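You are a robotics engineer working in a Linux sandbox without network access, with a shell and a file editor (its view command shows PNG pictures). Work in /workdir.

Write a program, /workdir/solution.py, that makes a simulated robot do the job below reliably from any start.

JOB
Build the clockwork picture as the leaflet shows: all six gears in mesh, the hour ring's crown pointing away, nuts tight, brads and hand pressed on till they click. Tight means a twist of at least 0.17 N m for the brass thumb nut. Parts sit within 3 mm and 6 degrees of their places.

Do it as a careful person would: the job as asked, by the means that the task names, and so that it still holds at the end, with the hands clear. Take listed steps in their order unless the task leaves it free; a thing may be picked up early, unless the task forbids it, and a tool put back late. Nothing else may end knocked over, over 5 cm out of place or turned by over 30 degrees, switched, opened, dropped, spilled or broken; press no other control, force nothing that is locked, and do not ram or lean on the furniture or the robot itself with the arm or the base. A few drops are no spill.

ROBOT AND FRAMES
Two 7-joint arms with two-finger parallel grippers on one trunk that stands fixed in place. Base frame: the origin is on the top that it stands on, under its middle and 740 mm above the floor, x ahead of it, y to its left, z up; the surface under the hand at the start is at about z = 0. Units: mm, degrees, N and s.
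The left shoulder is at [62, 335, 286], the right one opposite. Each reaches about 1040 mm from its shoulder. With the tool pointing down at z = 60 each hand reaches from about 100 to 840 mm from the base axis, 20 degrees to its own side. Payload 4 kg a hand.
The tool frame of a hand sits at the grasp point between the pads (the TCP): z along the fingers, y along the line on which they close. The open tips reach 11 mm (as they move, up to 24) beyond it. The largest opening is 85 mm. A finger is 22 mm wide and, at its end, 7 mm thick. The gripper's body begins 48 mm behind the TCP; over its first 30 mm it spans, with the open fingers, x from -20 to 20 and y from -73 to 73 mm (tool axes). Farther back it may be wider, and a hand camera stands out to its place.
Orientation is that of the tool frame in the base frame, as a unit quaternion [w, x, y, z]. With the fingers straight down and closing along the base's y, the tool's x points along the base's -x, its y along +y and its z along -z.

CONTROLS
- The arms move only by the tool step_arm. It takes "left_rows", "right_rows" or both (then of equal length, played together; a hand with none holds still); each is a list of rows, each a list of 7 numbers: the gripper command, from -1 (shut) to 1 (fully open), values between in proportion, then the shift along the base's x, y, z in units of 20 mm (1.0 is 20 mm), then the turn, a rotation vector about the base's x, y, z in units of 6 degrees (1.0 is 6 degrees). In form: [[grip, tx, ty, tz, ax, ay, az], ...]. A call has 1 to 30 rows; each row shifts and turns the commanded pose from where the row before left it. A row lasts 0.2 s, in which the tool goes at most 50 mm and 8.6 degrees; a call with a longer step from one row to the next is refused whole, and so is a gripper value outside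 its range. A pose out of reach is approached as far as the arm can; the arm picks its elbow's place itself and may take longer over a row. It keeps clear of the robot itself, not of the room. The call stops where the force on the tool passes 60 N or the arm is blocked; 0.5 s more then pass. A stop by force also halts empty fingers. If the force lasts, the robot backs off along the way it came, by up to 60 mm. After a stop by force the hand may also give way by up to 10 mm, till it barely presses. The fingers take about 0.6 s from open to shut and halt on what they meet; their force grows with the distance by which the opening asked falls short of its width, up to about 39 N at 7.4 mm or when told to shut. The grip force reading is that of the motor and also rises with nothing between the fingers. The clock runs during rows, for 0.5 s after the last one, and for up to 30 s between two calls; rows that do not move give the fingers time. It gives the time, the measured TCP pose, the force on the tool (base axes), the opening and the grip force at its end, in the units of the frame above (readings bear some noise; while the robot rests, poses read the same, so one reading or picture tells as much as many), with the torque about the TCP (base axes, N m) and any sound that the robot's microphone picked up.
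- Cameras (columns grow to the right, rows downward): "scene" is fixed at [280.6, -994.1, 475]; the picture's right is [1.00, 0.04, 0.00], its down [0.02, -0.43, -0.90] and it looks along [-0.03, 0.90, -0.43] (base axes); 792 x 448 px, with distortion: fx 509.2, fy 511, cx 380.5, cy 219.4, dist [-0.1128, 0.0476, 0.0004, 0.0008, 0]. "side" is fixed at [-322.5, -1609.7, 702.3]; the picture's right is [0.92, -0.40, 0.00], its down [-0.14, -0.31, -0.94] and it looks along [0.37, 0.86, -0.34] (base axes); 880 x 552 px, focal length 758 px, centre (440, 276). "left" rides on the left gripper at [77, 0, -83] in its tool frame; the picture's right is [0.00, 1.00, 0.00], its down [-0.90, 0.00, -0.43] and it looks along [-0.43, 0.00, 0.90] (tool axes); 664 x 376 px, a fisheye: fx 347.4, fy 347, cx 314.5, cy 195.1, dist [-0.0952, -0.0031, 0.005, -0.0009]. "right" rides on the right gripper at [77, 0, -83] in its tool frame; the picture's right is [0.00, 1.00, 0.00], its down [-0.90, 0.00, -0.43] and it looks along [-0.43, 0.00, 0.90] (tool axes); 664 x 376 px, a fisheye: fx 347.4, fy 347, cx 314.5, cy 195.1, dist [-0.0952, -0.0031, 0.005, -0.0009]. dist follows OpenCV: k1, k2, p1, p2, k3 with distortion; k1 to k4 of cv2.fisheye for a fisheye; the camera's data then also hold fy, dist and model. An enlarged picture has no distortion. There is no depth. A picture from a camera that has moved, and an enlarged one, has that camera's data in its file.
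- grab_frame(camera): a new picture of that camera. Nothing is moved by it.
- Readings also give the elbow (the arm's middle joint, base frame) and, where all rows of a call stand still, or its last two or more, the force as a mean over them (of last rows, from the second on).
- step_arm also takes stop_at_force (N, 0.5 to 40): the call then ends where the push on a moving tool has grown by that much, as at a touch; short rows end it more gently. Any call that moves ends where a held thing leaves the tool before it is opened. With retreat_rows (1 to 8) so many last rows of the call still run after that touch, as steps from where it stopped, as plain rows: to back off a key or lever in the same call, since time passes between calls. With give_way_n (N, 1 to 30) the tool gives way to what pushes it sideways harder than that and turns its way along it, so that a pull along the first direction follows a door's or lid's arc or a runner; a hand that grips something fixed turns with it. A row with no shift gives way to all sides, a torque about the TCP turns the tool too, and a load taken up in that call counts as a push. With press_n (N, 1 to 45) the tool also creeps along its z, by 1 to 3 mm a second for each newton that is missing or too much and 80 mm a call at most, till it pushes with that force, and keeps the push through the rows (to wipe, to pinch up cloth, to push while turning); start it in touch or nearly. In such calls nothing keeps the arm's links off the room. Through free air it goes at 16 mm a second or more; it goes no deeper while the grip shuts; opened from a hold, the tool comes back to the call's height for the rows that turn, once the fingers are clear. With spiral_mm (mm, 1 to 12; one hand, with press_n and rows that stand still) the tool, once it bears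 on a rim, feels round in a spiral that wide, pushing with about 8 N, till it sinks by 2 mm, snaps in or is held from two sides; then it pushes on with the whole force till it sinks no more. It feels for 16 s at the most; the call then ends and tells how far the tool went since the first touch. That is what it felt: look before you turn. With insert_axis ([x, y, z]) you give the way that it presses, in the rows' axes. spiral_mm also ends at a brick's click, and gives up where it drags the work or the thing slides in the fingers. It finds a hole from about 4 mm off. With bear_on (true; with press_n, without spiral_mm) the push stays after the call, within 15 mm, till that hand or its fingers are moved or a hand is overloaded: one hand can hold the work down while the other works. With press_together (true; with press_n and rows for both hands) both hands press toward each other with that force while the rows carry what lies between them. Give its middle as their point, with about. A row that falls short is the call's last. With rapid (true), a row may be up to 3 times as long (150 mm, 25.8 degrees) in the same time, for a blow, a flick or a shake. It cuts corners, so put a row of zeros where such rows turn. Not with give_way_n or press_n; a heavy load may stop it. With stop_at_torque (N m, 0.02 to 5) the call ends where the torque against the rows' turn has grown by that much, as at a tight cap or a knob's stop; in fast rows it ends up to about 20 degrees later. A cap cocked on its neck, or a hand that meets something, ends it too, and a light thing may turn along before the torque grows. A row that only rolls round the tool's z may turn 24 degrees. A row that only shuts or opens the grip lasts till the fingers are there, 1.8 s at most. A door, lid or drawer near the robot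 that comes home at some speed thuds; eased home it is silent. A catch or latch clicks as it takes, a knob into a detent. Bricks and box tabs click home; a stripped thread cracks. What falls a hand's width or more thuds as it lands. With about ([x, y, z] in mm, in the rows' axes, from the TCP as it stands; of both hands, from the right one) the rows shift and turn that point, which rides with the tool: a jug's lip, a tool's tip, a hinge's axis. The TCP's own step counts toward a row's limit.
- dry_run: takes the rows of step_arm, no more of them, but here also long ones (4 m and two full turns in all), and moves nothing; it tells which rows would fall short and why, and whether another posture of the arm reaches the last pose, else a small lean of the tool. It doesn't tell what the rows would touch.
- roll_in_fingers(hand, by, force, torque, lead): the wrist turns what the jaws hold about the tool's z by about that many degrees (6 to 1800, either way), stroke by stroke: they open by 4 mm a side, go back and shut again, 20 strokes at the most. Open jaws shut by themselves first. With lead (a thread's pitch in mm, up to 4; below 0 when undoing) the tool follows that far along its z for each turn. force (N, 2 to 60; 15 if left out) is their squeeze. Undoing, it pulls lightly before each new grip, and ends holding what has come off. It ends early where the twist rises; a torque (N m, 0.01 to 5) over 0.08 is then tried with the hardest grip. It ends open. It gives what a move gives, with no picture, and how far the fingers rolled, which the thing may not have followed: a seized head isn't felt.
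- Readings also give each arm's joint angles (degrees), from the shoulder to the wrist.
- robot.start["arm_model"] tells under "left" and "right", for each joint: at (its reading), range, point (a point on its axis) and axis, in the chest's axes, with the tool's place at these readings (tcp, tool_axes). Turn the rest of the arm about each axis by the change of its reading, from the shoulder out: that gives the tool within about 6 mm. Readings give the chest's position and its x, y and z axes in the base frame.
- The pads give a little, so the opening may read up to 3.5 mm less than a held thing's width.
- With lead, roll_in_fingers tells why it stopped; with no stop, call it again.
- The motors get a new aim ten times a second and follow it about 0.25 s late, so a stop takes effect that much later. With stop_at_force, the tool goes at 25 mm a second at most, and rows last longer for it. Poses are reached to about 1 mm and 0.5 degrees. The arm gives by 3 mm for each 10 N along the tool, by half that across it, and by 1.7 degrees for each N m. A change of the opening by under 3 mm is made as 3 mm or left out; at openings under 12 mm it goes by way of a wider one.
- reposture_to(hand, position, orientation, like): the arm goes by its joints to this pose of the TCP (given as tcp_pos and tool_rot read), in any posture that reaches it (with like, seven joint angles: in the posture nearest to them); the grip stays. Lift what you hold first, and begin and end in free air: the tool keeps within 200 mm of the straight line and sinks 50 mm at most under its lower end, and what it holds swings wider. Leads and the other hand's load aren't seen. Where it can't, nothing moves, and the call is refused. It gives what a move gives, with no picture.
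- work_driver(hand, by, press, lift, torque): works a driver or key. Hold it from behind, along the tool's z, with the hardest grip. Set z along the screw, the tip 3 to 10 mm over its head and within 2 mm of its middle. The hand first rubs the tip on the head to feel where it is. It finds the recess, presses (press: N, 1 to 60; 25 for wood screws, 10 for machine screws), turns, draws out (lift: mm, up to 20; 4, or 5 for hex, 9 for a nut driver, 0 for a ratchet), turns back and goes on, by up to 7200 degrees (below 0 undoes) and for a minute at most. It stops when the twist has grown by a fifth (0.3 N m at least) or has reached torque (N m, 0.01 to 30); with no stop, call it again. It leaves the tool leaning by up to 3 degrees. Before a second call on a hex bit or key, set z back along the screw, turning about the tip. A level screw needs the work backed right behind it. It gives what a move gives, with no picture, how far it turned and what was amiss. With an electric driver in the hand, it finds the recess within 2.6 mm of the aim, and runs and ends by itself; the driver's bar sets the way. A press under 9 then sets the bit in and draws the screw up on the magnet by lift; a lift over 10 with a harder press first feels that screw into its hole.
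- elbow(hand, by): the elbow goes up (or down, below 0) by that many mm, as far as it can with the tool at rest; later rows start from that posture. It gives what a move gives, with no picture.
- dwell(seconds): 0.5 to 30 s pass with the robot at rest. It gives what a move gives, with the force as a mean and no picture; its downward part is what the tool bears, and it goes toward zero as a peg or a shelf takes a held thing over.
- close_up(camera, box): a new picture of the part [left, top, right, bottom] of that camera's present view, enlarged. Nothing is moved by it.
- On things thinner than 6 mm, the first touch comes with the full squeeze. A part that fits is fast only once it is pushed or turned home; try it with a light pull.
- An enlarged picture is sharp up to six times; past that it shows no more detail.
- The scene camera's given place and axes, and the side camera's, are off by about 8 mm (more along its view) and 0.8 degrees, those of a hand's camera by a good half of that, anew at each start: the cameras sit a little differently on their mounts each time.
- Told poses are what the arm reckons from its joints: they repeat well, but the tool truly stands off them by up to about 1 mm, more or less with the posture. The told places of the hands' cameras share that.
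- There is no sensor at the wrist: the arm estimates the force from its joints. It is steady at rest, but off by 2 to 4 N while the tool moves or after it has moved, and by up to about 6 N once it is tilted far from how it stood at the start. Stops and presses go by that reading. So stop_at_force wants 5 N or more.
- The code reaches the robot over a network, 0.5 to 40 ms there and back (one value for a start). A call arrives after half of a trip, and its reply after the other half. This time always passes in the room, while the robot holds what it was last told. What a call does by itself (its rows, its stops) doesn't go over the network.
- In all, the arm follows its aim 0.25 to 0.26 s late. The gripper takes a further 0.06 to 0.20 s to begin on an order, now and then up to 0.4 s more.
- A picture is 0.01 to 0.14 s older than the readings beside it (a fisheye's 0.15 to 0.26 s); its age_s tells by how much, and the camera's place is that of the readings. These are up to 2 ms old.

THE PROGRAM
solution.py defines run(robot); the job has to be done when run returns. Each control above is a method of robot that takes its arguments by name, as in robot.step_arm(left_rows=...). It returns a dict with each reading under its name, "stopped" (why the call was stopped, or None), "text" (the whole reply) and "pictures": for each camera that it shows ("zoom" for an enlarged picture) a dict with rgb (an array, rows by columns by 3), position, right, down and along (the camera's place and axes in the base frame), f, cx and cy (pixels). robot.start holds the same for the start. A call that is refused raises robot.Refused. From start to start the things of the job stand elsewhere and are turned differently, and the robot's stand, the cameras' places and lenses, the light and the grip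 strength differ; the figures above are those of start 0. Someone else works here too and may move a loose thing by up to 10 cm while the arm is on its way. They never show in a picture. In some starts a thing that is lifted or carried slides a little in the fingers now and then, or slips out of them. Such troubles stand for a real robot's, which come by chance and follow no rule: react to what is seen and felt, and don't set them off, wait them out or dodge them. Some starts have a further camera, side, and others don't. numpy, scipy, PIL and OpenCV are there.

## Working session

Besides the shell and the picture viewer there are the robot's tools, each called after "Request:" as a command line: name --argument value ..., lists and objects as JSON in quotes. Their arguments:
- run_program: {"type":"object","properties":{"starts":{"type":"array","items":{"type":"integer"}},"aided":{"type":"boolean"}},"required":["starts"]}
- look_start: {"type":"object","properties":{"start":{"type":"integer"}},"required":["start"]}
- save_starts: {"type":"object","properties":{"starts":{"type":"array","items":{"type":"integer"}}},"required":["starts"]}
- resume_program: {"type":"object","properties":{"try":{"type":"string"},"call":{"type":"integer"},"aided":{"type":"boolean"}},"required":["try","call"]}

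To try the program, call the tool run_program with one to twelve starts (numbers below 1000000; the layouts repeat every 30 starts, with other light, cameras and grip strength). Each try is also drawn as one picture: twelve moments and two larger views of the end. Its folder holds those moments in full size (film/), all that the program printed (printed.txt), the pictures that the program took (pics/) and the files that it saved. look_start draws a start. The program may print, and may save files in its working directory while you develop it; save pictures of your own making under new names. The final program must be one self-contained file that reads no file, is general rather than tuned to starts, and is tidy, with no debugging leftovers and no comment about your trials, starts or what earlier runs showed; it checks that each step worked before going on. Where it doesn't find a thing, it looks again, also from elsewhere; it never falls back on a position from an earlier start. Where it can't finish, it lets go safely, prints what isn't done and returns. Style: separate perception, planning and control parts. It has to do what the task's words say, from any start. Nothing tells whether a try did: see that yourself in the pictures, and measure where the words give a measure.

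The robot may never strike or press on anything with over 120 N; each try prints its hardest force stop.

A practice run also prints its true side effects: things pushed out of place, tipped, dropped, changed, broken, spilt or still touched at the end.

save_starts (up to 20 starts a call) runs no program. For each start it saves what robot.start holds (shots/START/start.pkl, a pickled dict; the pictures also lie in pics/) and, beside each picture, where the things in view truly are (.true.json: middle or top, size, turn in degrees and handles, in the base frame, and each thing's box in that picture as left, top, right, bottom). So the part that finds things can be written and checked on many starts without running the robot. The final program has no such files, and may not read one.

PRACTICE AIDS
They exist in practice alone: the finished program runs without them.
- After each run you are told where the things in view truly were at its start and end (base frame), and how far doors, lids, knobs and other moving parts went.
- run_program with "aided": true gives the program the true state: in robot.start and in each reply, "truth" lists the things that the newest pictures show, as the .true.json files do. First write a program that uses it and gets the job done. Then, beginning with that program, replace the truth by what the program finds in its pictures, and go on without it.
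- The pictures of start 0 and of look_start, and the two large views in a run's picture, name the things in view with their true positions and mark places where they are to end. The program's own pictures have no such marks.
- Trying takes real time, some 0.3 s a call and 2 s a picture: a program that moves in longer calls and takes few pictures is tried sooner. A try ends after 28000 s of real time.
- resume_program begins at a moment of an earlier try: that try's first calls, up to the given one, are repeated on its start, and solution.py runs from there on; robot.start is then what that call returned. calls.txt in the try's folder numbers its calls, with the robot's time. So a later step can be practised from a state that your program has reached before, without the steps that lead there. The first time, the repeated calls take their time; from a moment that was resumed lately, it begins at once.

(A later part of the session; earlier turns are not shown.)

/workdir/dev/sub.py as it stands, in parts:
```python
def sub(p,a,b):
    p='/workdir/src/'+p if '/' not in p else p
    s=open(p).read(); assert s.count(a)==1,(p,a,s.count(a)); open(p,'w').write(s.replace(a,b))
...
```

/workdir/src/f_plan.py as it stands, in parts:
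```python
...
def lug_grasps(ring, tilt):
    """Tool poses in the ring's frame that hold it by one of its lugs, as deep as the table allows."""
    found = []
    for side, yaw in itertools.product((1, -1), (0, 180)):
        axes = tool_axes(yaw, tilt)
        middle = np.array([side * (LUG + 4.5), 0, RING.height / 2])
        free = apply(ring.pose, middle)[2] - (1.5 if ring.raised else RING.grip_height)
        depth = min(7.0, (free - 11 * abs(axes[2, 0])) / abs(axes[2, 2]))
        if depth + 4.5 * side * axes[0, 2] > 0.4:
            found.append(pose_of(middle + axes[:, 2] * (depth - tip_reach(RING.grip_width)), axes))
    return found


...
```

```bash
cd /workdir && cat src/g_control.py src/h_job.py
```

```text
# ======================================================================== control

ROW_SHIFT, ROW_TURN, CALL_ROWS = 20.0, 6.0, 30
FULL_OPENING = 85.0


class Setback(Exception):
    """Something did not go as planned, and may be tried anew."""


class Arm:
    """Moves one arm and takes pictures with its camera."""

    def __init__(self, robot, side):
        self.robot, self.side = robot, side
        self.reach = Reach(robot.start, side)
        self.reading = robot.start
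        self.aim, self.rests = self.pose, 1
        self.jaws = 1.0
        self.clicked = False
        self.mount = np.eye(4)
        self.lens = self.look()
        self.seat = inverse(self.pose) @ self.lens.told

    @property
    def pose(self):
        w, x, y, z = self.reading[self.side + "_tool_rot"]
        return pose_of(self.reading[self.side + "_tcp_pos"], Rotation.from_quat([x, y, z, w]).as_matrix())

    @property
    def opening(self):
        return self.reading[self.side + "_opening"]

    @property
    def span(self):
        """The widest that the jaws stand during the next move."""
        return max(self.opening, (self.jaws + 1) * FULL_OPENING / 2)

    def note(self, reading, as_aimed=False):
        """Keeps the commanded pose in step with the readings, averaging out their scatter."""
        self.reading = reading
        self.clicked |= any(sound in str(reading.get("heard")) for sound in ("snap", "click"))
        self.rests = min(self.rests + 1, 6) if as_aimed and self.miss() < 3 else 1
        shift, spin = difference(self.aim, self.pose)
        self.aim = pose_of(self.aim[:3, 3] + shift / self.rests, turn(spin / self.rests) @ self.aim[:3, :3])
        return reading["stopped"]

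    def miss(self):
        return max(np.linalg.norm(part) for part in difference(self.aim, self.pose))

    def play(self, steps, **options):
        """Sends steps of shift and turn; returns why they were stopped, if they were."""
        for first in range(0, len(steps), CALL_ROWS):
            rows = []
            for shift, spin in steps[first:first + CALL_ROWS]:
                rows.append([self.jaws, *(shift / ROW_SHIFT).tolist(), *(spin / ROW_TURN).tolist()])
                self.aim = pose_of(self.aim[:3, 3] + shift, turn(spin) @ self.aim[:3, :3])
            reading = self.robot.step_arm(**{self.side + "_rows": rows}, **options)
            if self.note(reading, not reading["stopped"] and "press_n" not in options):
                return reading["stopped"]
        return None

    def follow(self, poses, pace=40.0, **options):
        """Goes through these poses, at most pace mm to a row."""
        steps, here = [], self.aim
        for pose in poses:
            shift, spin = difference(here, pose)
            count = 1 + int(max(np.linalg.norm(shift) / pace, np.linalg.norm(spin) / 8))
            steps, here = steps + [(shift / count, spin / count)] * count, pose
        return self.play(merged(steps, pace) + still(2), **options)

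    def go(self, poses, pace=40.0):
        """Follows poses in free air and checks that it got there."""
        for way in (poses, poses[-1:]):
            stopped = self.follow(way, pace)
            if stopped:
                break
            if max(np.linalg.norm(part) for part in difference(poses[-1], self.pose)) < 3:
                return
            trace("    again", difference(poses[-1], self.pose))
        raise Setback(f"the {self.side} arm did not get there: {stopped or 'out of reach'}")

    def feel(self, goal, pace, force=8.0):
        """Goes slowly towards the goal till it touches something; returns how far above the goal it ends."""
        self.follow([goal], pace, stop_at_force=force)
        trace("    feel", self.pose[:3, 3] - goal[:3, 3], self.reading[self.side + "_wrist_force"], str(self.reading["stopped"])[:70])
        return self.pose[2, 3] - goal[2, 3]

    def press(self, force, rows=5, **options):
        return self.play(still(rows), press_n=force, **options)

    def set_jaws(self, opening):
        self.jaws = float(np.clip(2 * opening / FULL_OPENING - 1, -1, 1))

    def grip(self, opening):
        self.set_jaws(opening)
        self.play(still(1))

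    def roll(self, angle, torque):
        """Screws down what lies between the fingers; returns why that stopped, if it did."""
        stopped = self.note(self.robot.roll_in_fingers(hand=self.side, by=float(angle), lead=THREAD_PITCH, torque=torque))
        self.set_jaws(self.opening)
        trace("    roll", angle, torque, self.pose[:3, 3], self.reading.get("fingers rolled"), self.reading.get("strokes"), stopped, self.reach.stance(self.pose))
        return stopped

    def reposture(self, pose):
        x, y, z, w = Rotation.from_matrix(pose[:3, :3]).as_quat().tolist()
        self.note(self.robot.reposture_to(hand=self.side, position=pose[:3, 3].tolist(), orientation=[w, x, y, z],
                                          like=self.reach.joints(pose)))

    def view(self, reading, name):
        view = View(reading["pictures"][name], self.mount)
        for body in finger_bodies(self.opening):
            view.hide(apply(self.pose, body))
        return view

    def look(self):
        return self.view(self.robot.grab_frame(camera=self.side), self.side)

    def look_at(self, points):
        """An enlarged picture of as much of these points as is in view."""
        pixels = self.lens.at(self.pose @ self.seat @ self.mount).project(points)
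        size = np.array(self.lens.rgb.shape[1::-1])
        low, high = (np.clip(corner, 0, size) for corner in (pixels.min(axis=0) - 6, pixels.max(axis=0) + 6))
        if min(high - low) < 16:
            raise Setback(f"the {self.side} camera does not face what it should see")
        half = np.maximum((high - low) / 2, 40)
        middle = np.clip((high + low) / 2, half, size - half)
        box = np.round([*(middle - half), *(middle + half)]).astype(int).tolist()
        return self.view(self.robot.close_up(camera=self.side, box=box), "zoom")


def still(count):
    return [(np.zeros(3), np.zeros(3))] * count


def merged(steps, pace):
    """Joins neighbouring steps as long as they fit into one row."""
    joined = steps[:1]
    for shift, spin in steps[1:]:
        both = (joined[-1][0] + shift, turn_vector(turn(spin) @ turn(joined[-1][1])))
        if np.linalg.norm(both[0]) <= pace and np.linalg.norm(both[1]) <= 8:
            joined[-1] = both
        else:
            joined.append((shift, spin))
    return joined

# ======================================================================== the job

SAFE_HEIGHT = 335.0
CARRY_HEIGHT = 92.0
ATTEMPTS = 8
# Bearing, distance, height and twist of the poses from which an arm looks over the table.
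OVERVIEWS = [(-35, 430, SAFE_HEIGHT, 0), (-30, 320, SAFE_HEIGHT, 140), (-55, 330, SAFE_HEIGHT, 120)]
SURVEYS = [(-62, 330, 250, 20), (-20, 290, 230, 0), (50, 290, 230, 0), (15, 430, SAFE_HEIGHT, 0),
           (15, 330, SAFE_HEIGHT, 140), (-30, 300, 250, 110)]
# Twist and height of the poses from which an arm looks at the rivets to calibrate its camera.
CALIBRATIONS = [(130, 200), (45, 115), (-45, 200), (-130, 115), (-90, 160), (0, 150), (90, 130)]


class Builder:
    def __init__(self, robot):
        self.arms = [Arm(robot, side) for side in ("left", "right")]
        self.reaches = [arm.reach for arm in self.arms]
        self.table = Table([reach.shoulder for reach in self.reaches])
        self.busy = None   # the arm that is out over the table
        self.held = None   # the part in its fingers
        self.grasp = None  # the tool's pose in that part's frame
        self.done = []

    # ---------------------------------------------------------------- getting about

    def travel(self, arm, goal):
        if self.busy not in (None, arm):
            self.park(self.busy)
        self.busy = arm
        self.rise(arm)
        poses = route(arm.reach, self.table, arm.aim, goal, arm.span, self.held)
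        if poses is None:
            raise Setback(f"the {arm.side} arm has no clear way")
        arm.go(poses, pace=25 if self.held else 45)

    def rise(self, arm):
        if arm.aim[2, 3] < CARRY_HEIGHT - 3:
            arm.go([at_height(arm.aim, CARRY_HEIGHT)], pace=20)

    def park(self, arm):
        twist = np.clip(arm.reach.stance(arm.aim)[3] * arm.reach.sign, -90, 90)
        self.travel(arm, arm.reach.aloft(50, 330, SAFE_HEIGHT, twist))
        self.busy = None

    def get_ready(self):
        for arm in self.arms:
            arm.go([moved(arm.aim, UP * max(SAFE_HEIGHT + 25 - arm.aim[2, 3], 1))])
        for arm in self.arms:
            arm.reposture(arm.reach.aloft(5, 330, SAFE_HEIGHT + 25))
            self.park(arm)

    def tour(self, stops):
        """Takes each arm to its pose, leaving out those that it cannot get to."""
        for arm, pose in stops:
            try:
                self.travel(arm, pose)
            except Setback as why:
                trace("  skipped", why)
                continue
            yield arm

    # ---------------------------------------------------------------- finding things

    def find_everything(self):
        overviews = self.find_board()
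        for arm in self.arms[::-1]:
            self.calibrate(arm)
            self.table.leaflet = find_leaflet([view.at(view.told @ own.mount) for own, view in overviews])
            for _ in self.tour((arm, arm.reach.aloft(*stance)) for stance in SURVEYS):
                self.scan(arm)
        trace("found", len(self.table.parts), six(self.table.leaflet))

    def find_board(self):
        """Looks from high up till the board and the leaflet are found; returns the views and their arms."""
        overviews = []
        for swing in (0, 25, -25):
            stops = [(arm, arm.reach.aloft(angle + swing, *rest)) for arm in self.arms for angle, *rest in OVERVIEWS]
            overviews += [(arm, arm.look()) for arm in self.tour(stops)]
            board, leaflet = (find([view for _, view in overviews]) for find in (rough_board, find_leaflet))
            if board is not None and leaflet is not None:
                self.table.board, self.table.leaflet = board, leaflet
                return overviews
        raise Setback("the board and the leaflet are not both to be seen")

    def calibrate(self, arm):
        board, sightings = self.table.board, []
        for _ in self.tour((arm, arm.reach.above(board[:3, 3], *stance)) for stance in CALIBRATIONS):
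            view = arm.look_at(apply(board, RIVETS * 1.15))
            points, pixels = find_rivets(view, board, rough=True)
            if len(points) >= 7:
                sightings.append((view, points, pixels))
            if len(sightings) >= 4:
                mount, found, error = calibrate(sightings, board)
                trace("mount", six(mount), six(found), error, [len(s[1]) for s in sightings])
                if error < 0.25:
                    arm.mount, self.table.board = mount, found
                    return
                sightings.remove(min(sightings, key=lambda sighting: len(sighting[1])))
        raise Setback(f"the {arm.side} camera cannot make out the board's rivets")

    def scan(self, arm):
        """Looks for parts that are not yet known."""
        view = arm.look()
        for body in self.table.bodies():
            view.hide(body)
        for middle, radius in find_blobs(view):
            if middle[0] < 0 or self.table.room(np.array([[*middle[:2], 0, 0]]), self.table.posts()) < 3:
                continue
            try:
                found = identify(arm.look_at(drum_points(middle, radius + 12, 0, 20)), middle, radius)
            except Setback:
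                continue
            trace("    blob", middle[:2], radius, found and found[0].name)
            if found:
                self.table.add(Part(*found))

    def search(self, shape, near=None):
        """Looks for a loose part of this kind, first round the given point and then everywhere."""
        stops = [(arm, arm.reach.aloft(*stance)) for arm in self.arms for stance in SURVEYS]
        if near is not None:
            arm = self.busy
            stops = [(arm, arm.reach.above(near, twist * arm.reach.sign, 230)) for twist in (0, 110, -110)] + stops
        for arm in self.arms:
            arm.set_jaws(FULL_OPENING)
        for arm in self.tour(stops):
            self.scan(arm)
            if self.table.complete(shape):
                return

    def sight_board(self, arm):
        board = fit_board(arm.look_at(apply(self.table.board, RIVETS * 1.1)), self.table.board)
        if board is None:
            raise Setback("the board does not show")
        trace("  board", six(board))
        self.table.move_board(upright([*board[:2, 3], BOARD_TOP], yaw_of(board)))
        return board

    def look_at_part(self, arm, shape, pose, margin):
        return arm.look_at(apply(pose, drum_points((0, 0), shape.radius + margin, 0, shape.height)))

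    def sight_held(self, arm, slack):
        """Measures how the part sits in the fingers."""
        shape, guess = self.held.shape, arm.pose @ inverse(self.grasp)
        view = self.look_at_part(arm, shape, guess, 8)
        fit = measure_held(view, shape, guess, arm.pose @ pose_of(pinch_of(shape, self.grasp)), slack)
        trace("  held", six(inverse(arm.pose) @ guess)[:3], (np.array(difference(guess, fit.pose)) @ arm.pose[:3, :3]).ravel(), fit.quality, fit.extent)
        keep("held", view, shape.name, guess, arm.pose, fit.pose)
        if not fit.good:
            raise Setback(f"the {shape.name} does not show in the fingers")
        self.grasp = inverse(fit.pose) @ arm.pose

    def sight_seat(self, arm, place, yaw):
        """The pose of the part that sits on this pin, seen from here or from elsewhere; None if there is none."""
        middle = self.table.spot(place.point, place.seat)[:3, 3]
        others = self.tour((arm, arm.reach.above(middle, twist, 125)) for twist in (0, 80, -80))
        for _ in itertools.chain([arm], others):
            seat = upright(self.table.spot(place.point, place.seat)[:3, 3], yaw)
            view = self.look_at_part(arm, place.shape, seat, 14)
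            fit = measure_on_pin(view, place.shape, seat, place.mouth - place.seat)
            trace("  seat", six(inverse(seat) @ fit.pose), fit.quality, fit.extent)
            keep("seat", view, place.shape.name, seat, arm.pose, fit.pose)
            if fit.good:
                return fit.pose
        return None

    # ---------------------------------------------------------------- taking and leaving

    def take(self, arm, part, grasp):
        shape, pose = part.shape, part.pose @ grasp
        part.refused.append(pose)
        arm.set_jaws(take_opening(shape))
        self.travel(arm, moved(pose, UP * HOVER))
        view = self.look_at_part(arm, shape, part.pose, 14)
        fit = measure_resting(view, shape, part.pose, 12)
        trace("  lies", shape.name, arm.side, six(fit.pose), fit.quality, fit.extent, arm.reach.stance(pose))
        keep("lies", view, shape.name, part.pose, arm.pose, fit.pose)
        if not fit.good:
            self.table.parts.remove(part)
            self.search(shape, part.pose[:3, 3])
            raise Setback(f"the {shape.name} was not where it had been")
        spin = 0 if shape.period < 360 else wrap(yaw_of(fit.pose) - yaw_of(part.pose))
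        pose = pose_of(fit.pose[:3, 3], turn(UP * spin) @ part.pose[:3, :3]) @ grasp
        shift, part.pose = apart(fit.pose[:3, 3], part.pose[:3, 3]), fit.pose
        if shift > 6 or abs(spin) > 8:
            raise Setback(f"the {shape.name} has been moved")
        arm.go([moved(pose, UP * 30)], pace=20)
        if arm.feel(pose, 3.0) > 2.5:
            raise Setback(f"the fingers met something on their way down to the {shape.name}")
        arm.grip(0)
        trace("  opening", arm.opening, arm.pose[:3, 3] - pose[:3, 3])
        if abs(arm.opening - shape.grip_width) > 3:
            arm.grip(take_opening(shape))
            raise Setback(f"the fingers missed the {shape.name}")
        self.held, self.grasp = part, inverse(part.pose) @ arm.pose
        part.refused.clear()
        if lean_of(pose) > 175:
            self.sight_held(arm, (2, 1, 0.3, 0.3, 0.5, 3))

    def check_hold(self, arm):
        if arm.opening < self.held.shape.grip_width - 5:
            raise Setback(f"the {self.held.shape.name} slipped out of the fingers")

    def let_go(self, arm):
        part, self.held = self.held, None
        part.pose = arm.pose @ inverse(self.grasp)
        arm.grip(leave_opening(part.shape))

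    def put_down(self, arm, place=None):
        part = self.held
        spot = plan_resting(self.reaches, arm.reach, self.table, part, self.grasp, place)
        if spot is None:
            raise Setback("there is no free spot on the table")
        pose = spot @ self.grasp
        self.travel(arm, at_height(pose, CARRY_HEIGHT))
        arm.go([moved(pose, UP * 15)], pace=20)
        arm.feel(moved(pose, -2 * UP), 1.2)
        self.let_go(arm)
        part.pose = spot

    def fetch(self, place):
        """Gets a part for this place into the fingers, setting it down within better reach if need be."""
        for _ in range(3):
            if not self.table.loose(place.shape):
                self.search(place.shape)
            parts = self.table.loose(place.shape)
            if not parts:
                raise Setback(f"no {place.shape.name} is to be seen")
            plans = [(plan, part) for part in parts if (plan := plan_fitting(self.reaches, self.table, part, place))]
            direct = bool(plans)
            plans = plans or [(plan, part) for part in parts if (plan := plan_fetching(self.reaches, self.table, part))]
            if not plans:
                for part in parts:
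                    part.refused.clear()
                raise Setback(f"the {place.shape.name} is out of reach")
            (_, reach, grasp), part = max(plans, key=lambda one: one[0][0])
            arm = self.arms[self.reaches.index(reach)]
            self.take(arm, part, grasp)
            if direct:
                return
            self.put_down(arm, place)
        raise Setback(f"the {place.shape.name} cannot be brought to its place")

    # ---------------------------------------------------------------- fitting

    def line_up(self, arm, place):
        """Brings the held part over its place; returns the pose in which it will be home."""
        _, ending = best_ending(arm.reach, self.table, self.held, self.grasp, endings(self.table, place))
        self.travel(arm, at_height(ending @ self.grasp, CARRY_HEIGHT))
        self.check_hold(arm)
        on_board = inverse(self.table.board) @ ending
        board = self.sight_board(arm)
        self.sight_held(arm, (2, 0.5, 1.0, 0.4, 1.5, 3))
        return board @ on_board

    def lower(self, arm, seat, clearance):
        """Lowers the held part from this far above its seat till it touches; returns how far short it stays."""
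        arm.go([moved(seat @ self.grasp, UP * clearance)], pace=15)
        short = arm.feel(moved(seat @ self.grasp, -UP), 1.2) - 1
        self.check_hold(arm)
        return short

    def slip_on(self, arm, place):
        """Puts the held part onto its pin, as far as it goes without force; returns the pose of its seat."""
        seat = self.line_up(arm, place)
        short = self.lower(arm, seat, place.mouth + 4 - place.seat)
        on_teeth = place.shape in GEARS and abs(short - GEAR_THICKNESS) < 2
        if short > place.rest and not on_teeth:
            arm.press(10, rows=2, spiral_mm=3)
            self.check_hold(arm)
            short = arm.pose[2, 3] - (seat @ self.grasp)[2, 3]
            trace("  spiral", short, (arm.pose - seat @ self.grasp)[:2, 3], arm.reading["stopped"])
        for share in (0.2, -0.2, 0.45) if place.shape in GEARS else ():
            if abs(short - GEAR_THICKNESS) < 2.5:
                short = self.lower(arm, seat @ upright(np.zeros(3), share * place.shape.period), GEAR_THICKNESS + 3)
        trace("  short", short)
        if short > place.rest:
            raise Setback(f"the {place.shape.name} stopped {short:.1f} mm short of its seat")
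        return seat

    def press_home(self, arm, part):
        """Presses on the part with the shut fingertips till it clicks."""
        top = self.table.spot(part.place.point, part.place.seat + part.shape.height + tip_reach(0))
        home = pose_of(top[:3, 3], tool_axes(bearing(arm.aim[:, 1]) - 90))
        self.rise(arm)
        arm.set_jaws(0)
        if apart(arm.aim[:3, 3], home[:3, 3]) > 10:
            self.travel(arm, at_height(home, CARRY_HEIGHT))
        arm.go([moved(home, UP * 14)], pace=10)
        arm.feel(moved(home, -2 * UP), 1.0)
        for force in (25, 35, 45):
            arm.press(force)
            trace("  press", force, arm.pose[:3, 3] - home[:3, 3], arm.reading[arm.side + "_wrist_force"])
            if arm.clicked:
                return
        raise Setback(f"the {part.shape.name} did not click")

    def tighten(self, arm, home):
        """Runs the nut down to this height of the tool, tightens it and makes sure that it bears the twist."""
        for _ in range(6):
            short = arm.pose[2, 3] - home
            arm.roll(np.clip(360 * short / THREAD_PITCH + 120, 240, 1440), NUT_TORQUE)
            if arm.pose[2, 3] - home < 2:
                arm.roll(60, NUT_TORQUE)
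                if "twist" in str(arm.roll(45, NUT_PROOF)):
                    return
        raise Setback("the nut does not come tight")

    def mount(self, place):
        """Brings a part onto its pin and lets go of it."""
        if self.held is None:
            self.fetch(place)
        arm, part = self.busy, self.held
        arm.clicked = False
        seat = self.slip_on(arm, place)
        self.let_go(arm)
        part.place = place
        return part

    def fit(self, place):
        """One step of the leaflet, taken up where a setback may have left it."""
        part = self.table.occupant(place) or self.mount(place)
        arm, shape = self.busy, place.shape
        if shape is NUT:
            self.tighten(arm, place.seat + self.grasp[2, 3])
        elif shape in (BRAD, HAND) and not arm.clicked:
            self.press_home(arm, part)
        self.rise(arm)
        self.check_seat(arm, part)

    def check_seat(self, arm, part):
        place, name = part.place, part.shape.name
        self.sight_board(arm)
        pose = self.sight_seat(arm, place, yaw_of(part.pose))
        if pose is None:
            if not place.fast:
                self.table.parts.remove(part)
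                raise Setback(f"the {name} does not show in its place")
            return
        part.pose = pose
        if not sits_right(self.table, part) and not place.fast:
            part.place = None
            raise Setback(f"the {name} does not sit right")

    def recover(self, place, attempt):
        """Looks for a part that was lost, or sets one down that will not go on, to take it anew."""
        arm, part = self.busy, self.held
        if part is None:
            return
        if arm.opening > part.shape.grip_width - 5:
            if attempt % 2:
                self.put_down(arm, place)
            return
        self.held, fell = None, (arm.pose @ inverse(self.grasp))[:3, 3]
        self.table.parts.remove(part)
        self.search(part.shape, fell)

    def build(self):
        for number, place in enumerate(STEPS):
            if place in self.done:
                continue
            checkpoint(self, f"step {number} {place.shape.name}")
            for attempt in range(ATTEMPTS):
                try:
                    if attempt:
                        self.recover(place, attempt - 1)
                    self.fit(place)
                    break
                except Setback as why:
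                    print("Setback:", why)
                    checkpoint(self, "setback")
            else:
                raise Setback(f"the {place.shape.name} could not be fitted")
            self.done.append(place)

    def withdraw(self):
        """Sets down what is held and takes the hand away from the work."""
        arm = self.busy
        if self.held:
            try:
                self.put_down(arm)
            except Setback:
                arm.feel(at_height(arm.aim, tip_reach(arm.opening)), 3.0)
                self.let_go(arm)
        if arm:
            self.park(arm)


def run(robot):
    builder = Builder(robot)
    for stages in ((builder.get_ready, builder.find_everything, builder.build), (builder.withdraw,)):
        try:
            for stage in stages:
                stage()
        except (Setback, robot.Refused) as why:
            print("Giving up:", why)
    missing = [place.shape.name for place in STEPS if place not in builder.done]
    print("Not done: " + ", ".join(missing) if missing else "The clockwork picture is built.")
```

```bash
cd /workdir && cat dev/wrap.py dev/tl.py dev/off.py dev/sub.py dev/build.py dev/mont.py dev/t4.py dev/t5.py; cat solution.py; ls runs/023_start3 | head -30
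```

```text
# development wrapper: tracing, checkpoints and resuming
exec(open('/workdir/dev/tl.py').read())
import pickle,os
DEBUG=False; LOG=[]; CALLS=[0]; CLOCK=[0]
def trace(*a): print('[%d]'%CALLS[0],*[round(float(x),2) if isinstance(x,(float,np.floating)) else x for x in a],flush=True)
def plain(x):
    if isinstance(x,View): return {'view':{k:v for k,v in x.__dict__.items() if k!='tone'}}
    if isinstance(x,(list,tuple)): return [plain(y) for y in x]
    return x
def keep(*a): LOG.append(plain(a+(CALLS[0],)))
class Proxy:
    def __init__(s,r): s._r=r; s.start=r.start; s.Refused=r.Refused
    def __getattr__(s,n):
        f=getattr(s._r,n)
        def g(**k):
            CALLS[0]+=1; r=f(**k)
            if r.get('heard'): trace('    heard',r['heard'])
            return r
        return g
KINDS=list(KIT)
def checkpoint(b,name):
    t=b.table
    st=dict(board=t.board,leaflet=t.leaflet,strays=t.strays,parts=[(KINDS.index(p.shape),p.pose,STEPS.index(p.place) if p.place else None) for p in t.parts],
        arms=[(a.mount,a.jaws,a.aim,{k:v for k,v in a.reading.items() if k not in('pictures','truth')}) for a in b.arms],busy=b.arms.index(b.busy) if b.busy else None,held=t.parts.index(b.held) if b.held else None,grasp=b.grasp,model=MODEL,done=[STEPS.index(p) for p in b.done],clicked=[a.clicked for a in b.arms])
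    pickle.dump(st,open('state_%d.pkl'%CALLS[0],'wb')); trace('==',name,'t',max(a.reading['clock'] for a in b.arms))
def restore(robot,run,call):
    global MODEL
    st=pickle.load(open(glob.glob('/workdir/runs/%s*/state_%d.pkl'%(run,call))[0],'rb')); CALLS[0]=call
    MODEL=st['model']; robot.start={**max((a[3] for a in st['arms']),key=lambda r:r['clock']),**MODEL}
    b=Builder(robot); t=b.table; t.board,t.leaflet,t.strays=st['board'],st['leaflet'],st['strays']
    t.parts=[Part(KINDS[k],p,STEPS[s] if s is not None else None) for k,p,s in st['parts']]
    for a,x in zip(b.arms,st['arms']): a.mount,a.jaws,a.aim=x[:3]
    b.busy=b.arms[st['busy']] if st['busy'] is not None else None; b.held=t.parts[st['held']] if st['held'] is not None else None; b.grasp=st['grasp']
    b.done=[STEPS[k] for k in st['done']] if 'done' in st else [p.place for p in t.parts if p.place]
    for a,c in zip(b.arms,st.get('clicked',(False,False))): a.clicked=c
    return b
def devrun(robot,resume=None,then=None):
    global MODEL
    robot=Proxy(robot)
    try:
        if resume: b=restore(robot,*resume)
        else:
            MODEL={k:robot.start[k] for k in ('arm_model','chest position')}
            b=Builder(robot); b.get_ready(); b.find_everything()
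        then(b) if then else b.build()
        b.withdraw(); print('DONE', len(b.done))
    finally:
        pickle.dump(LOG,open('log.pkl','wb'))
import glob,json,sys,time
src=''.join(open(f).read() for f in sorted(glob.glob('/workdir/src/*.py')))
exec(compile(src,'src','exec'))
np.set_printoptions(precision=2,suppress=True,linewidth=170)
def load(f):
    p=json.load(open(f[:-4]+'.json')); p['rgb']=cv2.imread(f)[:,:,::-1].copy(); return p
def draw(v,shape,pose,im=None,col=(0,255,255)):
    im=v.rgb.copy() if im is None else im
    e=visible_edges(shape,pose,v); uv=v.project(apply(pose,e[:,:3])); ok=v.sees(uv)
    for (u,w),o in zip(uv,ok):
        if abs(u)<5000 and abs(w)<5000: cv2.circle(im,(int(u*16),int(w*16)),24,col if o else (255,0,0),-1,cv2.LINE_AA,4)
    return im
def sheet(ims,n,s,name='/workdir/pics/m.png'):
    out=[]
    for im in ims:
        k=s/max(im.shape[:2]); im=cv2.resize(im,None,fx=k,fy=k,interpolation=cv2.INTER_AREA); c=np.zeros((s,s,3),np.uint8); c[:im.shape[0],:im.shape[1]]=im[:s,:s]; out.append(c)
    while len(out)%n: out.append(np.zeros_like(out[0]))
    cv2.imwrite(name,np.vstack([np.hstack(out[i:i+n]) for i in range(0,len(out),n)])[:,:,::-1])
def six(p): return np.r_[p[:3,3],turn_vector(p[:3,:3])]
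TOLD=pose_of([77.2,-1.1,-81.7],Rotation.from_matrix(np.array([[0,1,0],[-.9033,0,-.429],[-.429,0,.9033]]).T).as_matrix())
def revive(x):
    if isinstance(x,dict) and 'view' in x:
        v=View.__new__(View); v.__dict__.update(x['view']); lit=v.rgb.max(axis=2)>6
        v.tone=np.sqrt(v.rgb.astype(np.float32)/np.float32(max(np.median(v.rgb[lit]),30)))*100; return v
    if isinstance(x,list): return [revive(y) for y in x]
    return x
def loadlog(run):
    import pickle
    return revive(pickle.load(open(glob.glob('/workdir/runs/%s*/log.pkl'%run)[0],'rb')))
def truth_of(start):
    T={}
    for f in glob.glob(f'/workdir/shots/{start}/pics/*.true.json'):
        for t in json.load(open(f))['things']: T[(t['name'],tuple(t['centre']))]=t
    return list(T.values())
exec(open('/workdir/dev/wrap.py').read())
def offline(run,call):
    st=pickle.load(open(glob.glob('/workdir/runs/%s*/state_%d.pkl'%(run,call))[0],'rb'))
    R=[Reach(st['model'],s) for s in ('left','right')]; t=Table([r.shoulder for r in R]); t.board,t.leaflet=st['board'],st['leaflet']
    t.parts=[Part(KINDS[k],p,STEPS[s] if s is not None else None) for k,p,s in st['parts']]
    return R,t,st
def sub(p,a,b):
    p='/workdir/src/'+p if '/' not in p else p
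    s=open(p).read(); assert s.count(a)==1,(p,a,s.count(a)); open(p,'w').write(s.replace(a,b))
def between(p,a,b,new):
    p='/workdir/src/'+p if '/' not in p else p
    s=open(p).read(); i=s.index(a); j=s.index(b,i) if b else len(s); open(p,'w').write(s[:i]+new+s[j:])
"""Concatenates src/ into a self-contained solution.py without the development lines."""
import glob,re,sys
lines=[]
for f in sorted(glob.glob('/workdir/src/*.py')):
    text=open(f).read().strip('\n')
    lines+=[l for l in text.split('\n') if not re.match(r'\s*(trace|keep|checkpoint)\(',l)]+['','']
text='\n'.join(lines).rstrip('\n')+'\n'
compile(text,'solution.py','exec')
out=sys.argv[1] if len(sys.argv)>1 else '/workdir/solution.py'
open(out,'w').write(text)
print(len(text.split('\n')),'lines; long:',[i+1 for i,l in enumerate(text.split('\n')) if len(l)>120], re.findall(r'trace|keep\(|checkpoint|six\(|DEBUG',text))
import sys,cv2,numpy as np,glob
def mont(files,n,s,name='pics/m.png'):
    ims=[]
    for f in files:
        im=cv2.imread(f); k=s/im.shape[1]; im=cv2.resize(im,(s,int(im.shape[0]*k)),interpolation=cv2.INTER_AREA)
        c=np.zeros((s,s,3),np.uint8); c[:im.shape[0]]=im[:s]; cv2.putText(c,f.split('/')[-1][:-4],(3,14),0,0.45,(255,255,0),1); ims.append(c)
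    while len(ims)%n: ims.append(np.zeros_like(ims[0]))
    cv2.imwrite(name,np.vstack([np.hstack(ims[i:i+n]) for i in range(0,len(ims),n)]))
if __name__=='__main__':
    run=glob.glob('runs/%s_*'%sys.argv[1] if '_' not in sys.argv[1] else 'runs/'+sys.argv[1])[0]; n=int(sys.argv[2]); s=int(sys.argv[3])
    files=[]
    for a in sys.argv[4:]:
        files+=sorted(glob.glob(run+'/pics/%s_*.png'%a.zfill(3))) if a.isdigit() else sorted(glob.glob(run+'/'+a))
    mont(files,n,s)
exec(open('/workdir/dev/off.py').read())
R,t,st=offline('016',388)
ring=t.loose(RING)[0]; b0=t.board.copy(); l0=t.leaflet.copy(); P0=[(p,p.pose.copy()) for p in t.parts]
for (x,y,yaw) in [(268,202,-1),(257,406,-11),(215,202,0),(219,451,2),(265,302,0),(265,102,0),(270,403,-7),(215,302,0),(215,352,8),(215,402,-10),(265,452,10)]:
  sh=np.array([x-265,y-302,0.]); t.board=moved(b0,sh); t.leaflet=moved(l0,sh)
  for p,q in P0: p.pose=moved(q,sh)
  t.parts=[p for p,q in P0 if p.place or p is ring]
  for z in (9,0):
    ring.pose=upright([x,y-7,z],90+yaw)
    pl=plan_fitting(R,t,ring,STEPS[13])
    if pl:
        g=pl[2]; print(x,y,z,round(pl[0],1),'LR'[R.index(pl[1])],g[:3,3],'take',pl[1].stance(ring.pose@g),'leave',pl[1].stance(endings(t,STEPS[13])[0]@g))
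    else: print(x,y,z,None,plan_fetching(R,t,ring))
exec(open('/workdir/dev/off.py').read())
R,t,st=offline('017',407)
v=View(load('/workdir/runs/017_start6/pics/459_zoom.png'),st['arms'][0][0])
def nut(tip,val,zt,zb,rh):
    kn=repeated([(tip,0),tuple(heading(7.5)[:2]*val)],24)
    s=copy.copy(NUT); s.period=15; s.edges=np.vstack([outline(kn,zt),outline(kn,zb,FOOT),circle(rh,14.0)]); return s
s=nut(12.8,12.2,13,4,3.37)
fit=measure_resting(v,s,upright([182.8,14.8,0]),12); print(six(fit.pose),fit.quality,fit.extent)
p=np.array([12.8,12.2,13,4,3.37]); pose=fit.pose
for it in range(4):
    s=nut(*p); pts,pix,nor,_=find_edges(v,s,pose,0.5)
    idx=[np.argmin(np.linalg.norm(s.edges[:,:3]-q,axis=1)) for q in pts]
    def f(x):
        P=nudged(pose,[x[5],x[6],0,0,0,x[7]]); return ((v.project(apply(P,nut(*x[:5]).edges[idx,:3]))-pix)*nor).sum(1)/v.scale(P[:3,3])
    r=least_squares(f,np.r_[p,0,0,0],loss='soft_l1',f_scale=0.05); p=r.x[:5]; pose=nudged(pose,[r.x[5],r.x[6],0,0,0,r.x[7]]); print(p,six(pose),np.std(r.fun))
s=nut(*p); fit=measure_resting(v,s,upright([182.8,14.8,0]),12); print(six(fit.pose),fit.quality,fit.extent)
exec(open('/workdir/dev/wrap.py').read())
def run(robot): devrun(robot)
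calls.txt
film
film.png
log.pkl
pics
printed.txt
solution.py
state_116.pkl
state_146.pkl
state_162.pkl
state_189.pkl
state_207.pkl
state_223.pkl
state_241.pkl
state_262.pkl
state_285.pkl
state_306.pkl
state_340.pkl
state_377.pkl
state_406.pkl
state_436.pkl
state_446.pkl
state_449.pkl
state_462.pkl
state_466.pkl
state_477.pkl
state_481.pkl
state_492.pkl
state_496.pkl
```

```bash
cd /workdir && sed -n 340,360p runs/023_start3/calls.txt | cut -c1-400; grep -n "again" runs/023_start*/printed.txt | cut -c1-250
```

```text
340 600.2 s close_up
341 606.1 s step_arm
342 613.7 s step_arm
343 617.3 s step_arm
344 617.3 s close_up
345 618.9 s step_arm
346 622.0 s step_arm
347 623.2 s step_arm
348 625.1 s step_arm
349 630.6 s step_arm
350 632.1 s step_arm
351 636.9 s step_arm
352 638.4 s step_arm
353 642.3 s step_arm
354 643.4 s step_arm
355 645.4 s step_arm
356 650.7 s step_arm
357 655.2 s step_arm
358 655.3 s close_up
359 656.9 s step_arm
360 659.8 s step_arm
runs/023_start0/printed.txt:132:[245]     again (array([ -0.7,   0.6, -12.9]), array([ 0.  ,  0.26, -0.  ]))
runs/023_start0/printed.txt:147:[267]     again (array([ -1. ,  -0.1, -13. ]), array([-0.16,  0.32, -0.08]))
runs/023_start0/printed.txt:162:[288]     again (array([ -0.7,   0.3, -14. ]), array([-0.07, -0.09,  0.  ]))
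runs/023_start0/printed.txt:177:[309]     again (array([ -0.3,   0.1, -14.4]), array([ 0.02,  0.26, -0.  ]))
runs/023_start0/printed.txt:196:[341]     again (array([ -0.5,   0.8, -16.8]), array([ 0.19,  0.29, -0.06]))
runs/023_start0/printed.txt:209:[359]     again (array([-3.4,  1.1, -3.4]), array([-0.  ,  0.  ,  0.47]))
runs/023_start1/printed.txt:127:[227]     again (array([ -0.8,  -0.3, -11.8]), array([ 0.2 ,  0.11, -0.  ]))
runs/023_start1/printed.txt:142:[249]     again (array([  0.2,   0.1, -10.6]), array([ 0.11, -0.02, -0.  ]))
runs/023_start1/printed.txt:157:[271]     again (array([ -0.7,  -0.3, -11.2]), array([0.2 , 0.36, 0.  ]))
runs/023_start1/printed.txt:172:[294]     again (array([ -1.4,   0.7, -10.7]), array([ 0.15,  0.06, -0.  ]))
runs/023_start1/printed.txt:191:[327]     again (array([ -0.8,  -0.7, -10.6]), array([ 0.02,  0.16, -0.  ]))
runs/023_start1/printed.txt:202:[344]   spiral -0.21 [-0.98  0.75] stopped in row 2 (left hand): it sank and bears again, or is held from two sides; the commanded pose is now the measured one
runs/023_start2/printed.txt:139:[259]     again (array([ -0.6,   0.6, -11.3]), array([0.03, 0.25, 0.  ]))
runs/023_start2/printed.txt:154:[283]     again (array([-0.1, -0.2, -7.4]), array([ 0.06,  0.15, -0.  ]))
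runs/023_start2/printed.txt:169:[306]     again (array([  0. ,   1.1, -12.2]), array([0.07, 0.09, 0.  ]))
runs/023_start2/printed.txt:188:[338]     again (array([ -0.2,   0.5, -13.7]), array([0.63, 0.17, 0.  ]))
runs/023_start2/printed.txt:207:[373]     again (array([ -0.4,   1.3, -13.2]), array([ 0.17,  0.3 , -0.1 ]))
runs/023_start3/printed.txt:144:[259]     again (array([  0.2,  -1.3, -13.5]), array([0.25, 0.04, 0.  ]))
runs/023_start3/printed.txt:160:[282]     again (array([ -0.4,  -0.7, -10.5]), array([-0.  , -0.  , -0.11]))
runs/023_start3/printed.txt:175:[303]     again (array([ 0. ,  0.2, -8.4]), array([ 0.09, -0.07,  0.  ]))
runs/023_start3/printed.txt:194:[337]     again (array([ -0.7,   0.2, -12.7]), array([0., 0., 0.]))
runs/023_start3/printed.txt:201:[350]     again (array([-208.7 , -116.56,    0.8 ]), array([  -0.04,   -0.68, -144.12]))
runs/023_start3/printed.txt:214:[374]     again (array([ -0.2,   0.1, -12.8]), array([ 0., -0.,  0.]))
```

```bash
cd /workdir && sed -n 195,216p runs/023_start3/printed.txt | cut -c1-260; head -5 runs/023_start3/calls.txt; tail -30 runs/023_start3/printed.txt | cut -c1-260
```

```text
[339]   board [265.16 149.93  17.89  -0.04  -0.02   0.07]
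[340]   seat [-0.04  0.21 -0.04  0.36  0.21 -0.18] 1.0 0.49
[340] == step 10 enamel brad t 600.1
[344]   lies enamel brad left [  44.96 -242.28    0.05    0.01    0.     12.42] 0.9 0.68 [-104.14  474.79   16.53 -123.2    28.  ]
[346]     feel [-0.38  0.38 -0.36] [-0.9, 0.0, 0.8] None
[347]   opening 15.9 [-0.48 -0.12 -0.06]
[350]     again (array([-208.7 , -116.56,    0.8 ]), array([  -0.04,   -0.68, -144.12]))
[353]     feel [-0.1  -0.26  1.95] [-1.0, -0.1, 4.7] None
[358]   lies enamel brad right [145.59 -59.51   0.03  -0.01  -0.   164.95] 0.96 0.7 [ 72.46 283.05  50.5  -57.39   0.  ]
[360]     feel [ 0.31  0.51 -0.23] [-1.1, -0.4, -1.9] None
[361]   opening 15.9 [ 0.21  0.51 -0.33]
[362]   held [-0.22  0.4  26.07] [-0.08 -0.36 -0.08 -0.    0.05 -0.08] 0.97 0.56
[365]   board [265.64 149.4   17.74  -0.03   0.02   0.03]
[366]   held [-0.3   0.04 25.99] [ 0.62 -0.06 -0.67  0.    0.31  0.04] 0.93 0.52
[368]     feel [0.11 0.53 2.8 ] [-0.2, -1.1, 4.5] None
[368]   short 1.8
[372]     feel [0.39 0.21 2.3 ] [-0.3, -0.7, 5.0] None
[373]     heard snap
[373]   press 25 [ 0.19  0.41 -0.8 ] [-1.9, -7.2, 26.8]
[374]     again (array([ -0.2,   0.1, -12.8]), array([ 0., -0.,  0.]))
[376]   board [265.38 149.78  17.99  -0.06   0.02   0.08]
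[377]   seat [-0.17 -0.18  0.2  -0.26  0.24  0.54] 0.93 0.51
1 0.1 s grab_frame
2 0.1 s grab_frame
3 1.7 s step_arm
4 3.2 s step_arm
5 10.6 s reposture_to
[476]   opening 20.0 [-0.13  0.3   0.31]
[477]   held [-57.58   0.46  25.32] [ 0.68 -0.3   0.03  0.01  0.71 -0.03] 0.9 0.12
Setback: the hour ring does not show in the fingers
[477] == setback t 881.5
[480]   board [265.52 150.04  18.16   0.02   0.02   0.05]
[481]   held [-57.58   0.46  25.32] [ 0.42  0.11  0.54 -0.08  0.87 -0.26] 0.81 0.11
Setback: the hour ring does not show in the fingers
[481] == setback t 888.7
[484]     feel [-0.33 -0.04  1.92] [-1.4, -1.3, -0.7] None
[488]   lies hour ring right [ 265.93  -89.9    -0.08    0.1     0.02 -134.35] 0.9 0.59 [ 48.75 373.49  49.02  -3.71   0.  ]
[490]     feel [ 0.08 -0.12  0.96] [1.2, 1.2, 1.4] None
[491]   opening 20.0 [ 0.08 -0.12  1.06]
[492]   held [-57.48  -0.04  25.96] [ 0.29 -0.2   0.2   0.09  0.49  0.25] 0.98 0.13
Setback: the hour ring does not show in the fingers
[492] == setback t 909.2
[495]   board [265.96 149.83  18.19   0.     0.02   0.01]
[496]   held [-57.48  -0.04  25.96] [ 0.14  0.19  0.25 -0.    0.96 -0.06] 0.8 0.1
Setback: the hour ring does not show in the fingers
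[496] == setback t 916.4
Traceback (most recent call last):
  File "solution.py", line 2, in run
    def run(robot): devrun(robot)
                    ~~~~~~^^^^^^^
  File "<string>", line 45, in devrun
  File "src", line 1501, in build
<run_path>.Setback: the hour ring could not be fitted
```

```bash
cd /workdir && grep -n "roll" runs/023_start0/printed.txt | head -12 | cut -c1-330; grep -n "roll" runs/021_start6/printed.txt runs/022_start6/printed.txt runs/020_start6/printed.txt| head -24 | cut -c1-330
```

```text
254:[427]     roll 1440.0 0.3 [368.9 -29.   67.6] 940.0 6 None [ 44.   428.79  91.88 145.87   0.16]
255:[428]     roll 1440.0 0.3 [368.6 -28.   66.8] 900.0 6 None [ 44.9  430.04  91.07 144.86   0.66]
256:[429]     roll 1272.92 0.3 [368.5 -27.6  66.3] 336.0 5 the twist at the wrist rose to the torque asked for [  44.77  431.59   90.59 -148.74   -0.19]
257:[430]     roll 1092.92 0.3 [368.6 -27.4  66.4] 2.0 2 the twist at the wrist rose to the torque asked for [  44.78  431.89   90.69 -152.76   -0.18]
258:[431]     roll 1128.92 0.3 [368.7 -28.2  66.4] 61.0 3 the twist at the wrist rose to the torque asked for [ 44.72 433.22  90.68 -38.19  -0.08]
259:[432]     roll 1128.92 0.3 [369.2 -28.2  66.1] 361.0 5 the twist at the wrist rose to the torque asked for [ 44.74 434.92  90.37 -40.27   0.03]
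262:[433]     roll 1020.92 0.3 [369.2 -28.2  66. ] 0.0 2 the twist at the wrist rose to the torque asked for [ 44.61 434.12  90.28 -41.87   0.01]
263:[434]     roll 984.92 0.3 [369.4 -28.4  66.1] 21.0 2 the twist at the wrist rose to the torque asked for [ 44.45 434.88  90.38 -64.04   0.02]
264:[435]     roll 1020.92 0.3 [368.7 -28.3  66.7] 175.0 5 the twist at the wrist rose to the torque asked for [ 44.32 435.54  90.97 -64.94   0.35]
265:[436]     roll 1236.92 0.3 [368.8 -28.4  66.7] 12.0 2 the twist at the wrist rose to the torque asked for [ 44.26 434.63  90.98 -82.8    0.17]
266:[437]     roll 1236.92 0.3 [368.6 -28.2  66.6] 36.0 2 the twist at the wrist rose to the torque asked for [  44.22  434.1    90.89 -130.66   -0.15]
267:[438]     roll 1200.92 0.3 [368.2 -28.3  66.8] 441.0 5 the twist at the wrist rose to the torque asked for [ 43.95 434.81  91.06 -42.69   0.92]
runs/021_start6/printed.txt:10:[424]     roll 1440.0 0.3 [369.   73.3  67.9] 930.0 6 None [-39.27 402.83  92.08 144.96   0.16]
runs/021_start6/printed.txt:11:[425]     roll 1380.77 0.3 [369.3  73.   65.3] 900.0 6 None [-39.98 403.46  89.49 145.51  -0.39]
runs/021_start6/printed.txt:12:[426]     roll 60 0.3 [369.1  72.9  65. ] 60.0 1 None [-40.1  402.81  89.19 146.68  -0.37]
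runs/021_start6/printed.txt:13:[427]     roll 45 0.22 [368.9  73.1  64.9] 45.0 1 None [-40.18 402.37  89.08 162.69  -0.28]
runs/021_start6/printed.txt:14:[428]     roll 300.77 0.3 [368.6  71.9  64.1] 237.0 4 the twist at the wrist rose to the torque asked for [-40.27 406.41  88.26 -24.25   0.89]
runs/021_start6/printed.txt:15:[429]     roll 60 0.3 [368.6  72.1  64.4] 47.0 2 the twist at the wrist rose to the torque asked for [-40.2  406.65  88.56 -33.38   0.92]
runs/021_start6/printed.txt:16:[430]     roll 45 0.22 [368.6  72.2  64.3] 0.0 2 the twist at the wrist rose to the torque asked for [-40.19 407.2   88.45 -33.39   1.01]
runs/020_start6/printed.txt:3:  roll 0.05 969.2 [368.7, 73.3, 65.0] None 113.0 3 the twist at the wrist rose to the torque asked for [(172.0, [369.0, 72.0, 44.0])]
runs/020_start6/printed.txt:4:  roll 0.1 980.8 [368.7, 73.3, 64.8] None 2.0 2 the twist at the wrist rose to the torque asked for [(165.0, [369.0, 72.0, 44.0])]
runs/020_start6/printed.txt:5:  roll 0.14 992.1 [368.7, 73.3, 64.8] None 1.0 2 the twist at the wrist rose to the torque asked for [(163.0, [369.0, 72.0, 44.0])]
runs/020_start6/printed.txt:6:  roll 0.17 1003.8 [368.7, 73.3, 64.7] None 1.0 2 the twist at the wrist rose to the torque asked for [(153.0, [369.0, 72.0, 44.0])]
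runs/020_start6/printed.txt:7:  roll 0.22 1015.1 [368.4, 73.2, 64.5] None 0.0 2 the twist at the wrist rose to the torque asked for [(153.0, [369.0, 73.0, 44.0])]
runs/020_start6/printed.txt:8:  roll 0.26 1026.5 [368.2, 73.2, 64.5] None 1.0 2 the twist at the wrist rose to the torque asked for [(151.0, [369.0, 73.0, 44.0])]
runs/020_start6/printed.txt:9:  roll 0.3 1037.8 [368.7, 73.4, 63.8] None 1.0 2 the twist at the wrist rose to the torque asked for [(147.0, [369.0, 73.0, 44.0])]
runs/020_start6/printed.txt:10:  roll 0.35 1045.3 [369.1, 73.3, 64.0] None 60.0 1 None [(145.0, [369.0, 73.0, 44.0])]
runs/020_start6/printed.txt:11:  roll 0.6 1059.7 [368.7, 72.1, 64.3] None 60.0 1 None [(143.0, [369.0, 72.0, 44.0])]
runs/020_start6/printed.txt:13:  roll 0.22 1087.4 [369.0, 72.1, 64.8] None 122.0 3 the twist at the wrist rose to the torque asked for [(157.0, [369.0, 72.0, 44.0])]
runs/020_start6/printed.txt:14:  roll 0.3 1098.6 [368.7, 72.1, 64.9] None 1.0 2 the twist at the wrist rose to the torque asked for [(151.0, [369.0, 72.0, 44.0])]
runs/020_start6/printed.txt:15:  roll 0.3 1110.3 [368.9, 72.2, 64.8] None 1.0 2 the twist at the wrist rose to the torque asked for [(150.0, [369.0, 72.0, 44.0])]
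runs/020_start6/printed.txt:17:  roll 0.3 1137.8 [368.8, 72.2, 64.8] None 144.0 3 the twist at the wrist rose to the torque asked for [(154.0, [369.0, 72.0, 44.0])]
runs/020_start6/printed.txt:18:  roll 0.3 1149.6 [368.8, 72.3, 64.9] None 1.0 2 the twist at the wrist rose to the torque asked for [(155.0, [369.0, 72.0, 44.0])]
runs/020_start6/printed.txt:19:  roll 0.6 1165.8 [368.8, 72.2, 64.8] None 60.0 2 None [(144.0, [369.0, 72.0, 44.0])]
runs/020_start6/printed.txt:21:  roll 0.26 1193.7 [368.8, 72.1, 65.1] None 124.0 3 the twist at the wrist rose to the torque asked for [(151.0, [369.0, 72.0, 44.0])]
runs/020_start6/printed.txt:22:  roll 0.26 1205.1 [368.8, 71.6, 65.1] None 0.0 2 the twist at the wrist rose to the torque asked for [(150.0, [369.0, 72.0, 44.0])]
```

```bash
cd /workdir && python - <<'E'
exec(open('dev/sub.py').read())
sub('f_plan.py','''    """Tool poses in the ring's frame that hold it by one of its lugs, as deep as the table allows."""
    found = []
    for side, yaw in itertools.product((1, -1), (0, 180)):
''','''    """Tool poses in the ring's frame that hold it by a lug, under the camera and as deep as the table allows."""
    found = []
    for side, yaw in ((1, 0), (-1, 180)):
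''')
E
time python dev/t4.py
```

```text
268 202 9 17.3 L [-57.5    0.    19.72] take [-42.92 282.67  52.92 131.92   0.  ] leave [-60.67 410.24  75.92  60.79   0.  ]
268 202 0 17.3 L [-57.5    0.    24.92] take [-42.92 282.67  49.12 131.92   0.  ] leave [-60.67 410.24  81.12  60.79   0.  ]
257 406 9 10.3 R [-61.08   0.    19.34] take [ 74.06 630.01  45.77   4.94 -12.  ] leave [ 76.46 520.69  68.77 -76.34 -12.  ]
257 406 0 10.6 R [-57.5    0.    24.92] take [ 74.54 697.81  49.12   4.46   0.  ] leave [ 69.44 540.82  81.12 -69.32   0.  ]
215 202 9 15.5 L [-57.5    0.    19.72] take [-51.16 247.15  52.92 141.16   0.  ] leave [-67.52 387.04  75.92  67.64   0.  ]
215 202 0 15.3 R [-57.5    0.    24.92] take [ 71.66 492.53  49.12  18.34   0.  ] leave [ 63.92 336.62  81.12 -63.81   0.  ]
219 451 9 10.1 R [-61.08   0.    19.34] take [ 75.86 668.81  45.77  16.14 -12.  ] leave [ 81.34 557.57  68.77 -81.23 -12.  ]
219 451 0 None None
265 302 9 14.6 R [-57.5    0.    19.72] take [ 70.14 603.39  52.92  19.86   0.  ] leave [ 63.8  448.42  75.92 -63.69   0.  ]
265 302 0 14.6 R [-57.5    0.    24.92] take [ 70.14 603.39  49.12  19.86   0.  ] leave [ 63.8  448.42  81.12 -63.69   0.  ]
265 102 9 18.0 L [57.5   0.   19.72] take [-40.89 271.17  52.92 -49.11   0.  ] leave [ -55.62  554.23   75.92 -124.26    0.  ]
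265 102 0 22.3 L [57.5   0.   24.92] take [-40.89 271.17  49.12 -49.11   0.  ] leave [ -55.62  554.23   81.12 -124.26    0.  ]
270 403 9 10.3 R [-61.08   0.    19.34] take [ 72.06 632.13  45.77  10.94 -12.  ] leave [ 74.99 520.99  68.77 -74.87 -12.  ]
270 403 0 10.0 R [-57.5    0.    24.92] take [ 73.12 699.05  49.12   9.88   0.  ] leave [ 68.04 542.74  81.12 -67.92   0.  ]
215 302 9 14.7 R [-57.5    0.    19.72] take [ 74.72 588.29  52.92  15.28   0.  ] leave [ 69.81 428.7   75.92 -69.69   0.  ]
215 302 0 14.7 R [-57.5    0.    24.92] take [ 74.72 588.29  49.12  15.28   0.  ] leave [ 69.81 428.7   81.12 -69.69   0.  ]
215 352 9 14.4 R [-57.5    0.    19.72] take [ 75.23 639.19  52.92  22.77   0.  ] leave [ 71.89 475.94  75.92 -71.77   0.  ]
215 352 0 14.4 R [-57.5    0.    24.92] take [ 75.23 639.19  49.12  22.77   0.  ] leave [ 71.89 475.94  81.12 -71.77   0.  ]
215 402 9 14.0 R [-57.5    0.    19.72] take [ 77.76 683.92  52.92   2.24   0.  ] leave [ 73.59 523.69  75.92 -73.47   0.  ]
215 402 0 14.0 R [-57.5    0.    24.92] take [ 77.76 683.92  49.12   2.24   0.  ] leave [ 73.59 523.69  81.12 -73.47   0.  ]
265 452 9 11.4 L [-51.49  -0.    19.02] take [ 40.79 258.25  33.53  59.21  20.  ] leave [-19.11 328.08  56.53  19.23  20.  ]
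265 452 0 None (np.float64(21.90891649569549), <__main__.Reach object at 0x7efe9eadba10>, array([[-1.  ,  0.  ,  0.  , 57.5 ],
       [ 0.  ,  1.  ,  0.  ,  0.  ],
       [ 0.  ,  0.  , -1.  , 24.92],
       [ 0.  ,  0.  ,  0.  ,  1.  ]]))
real	0m0.643s
user	0m0.717s
sys	0m0.060s
```

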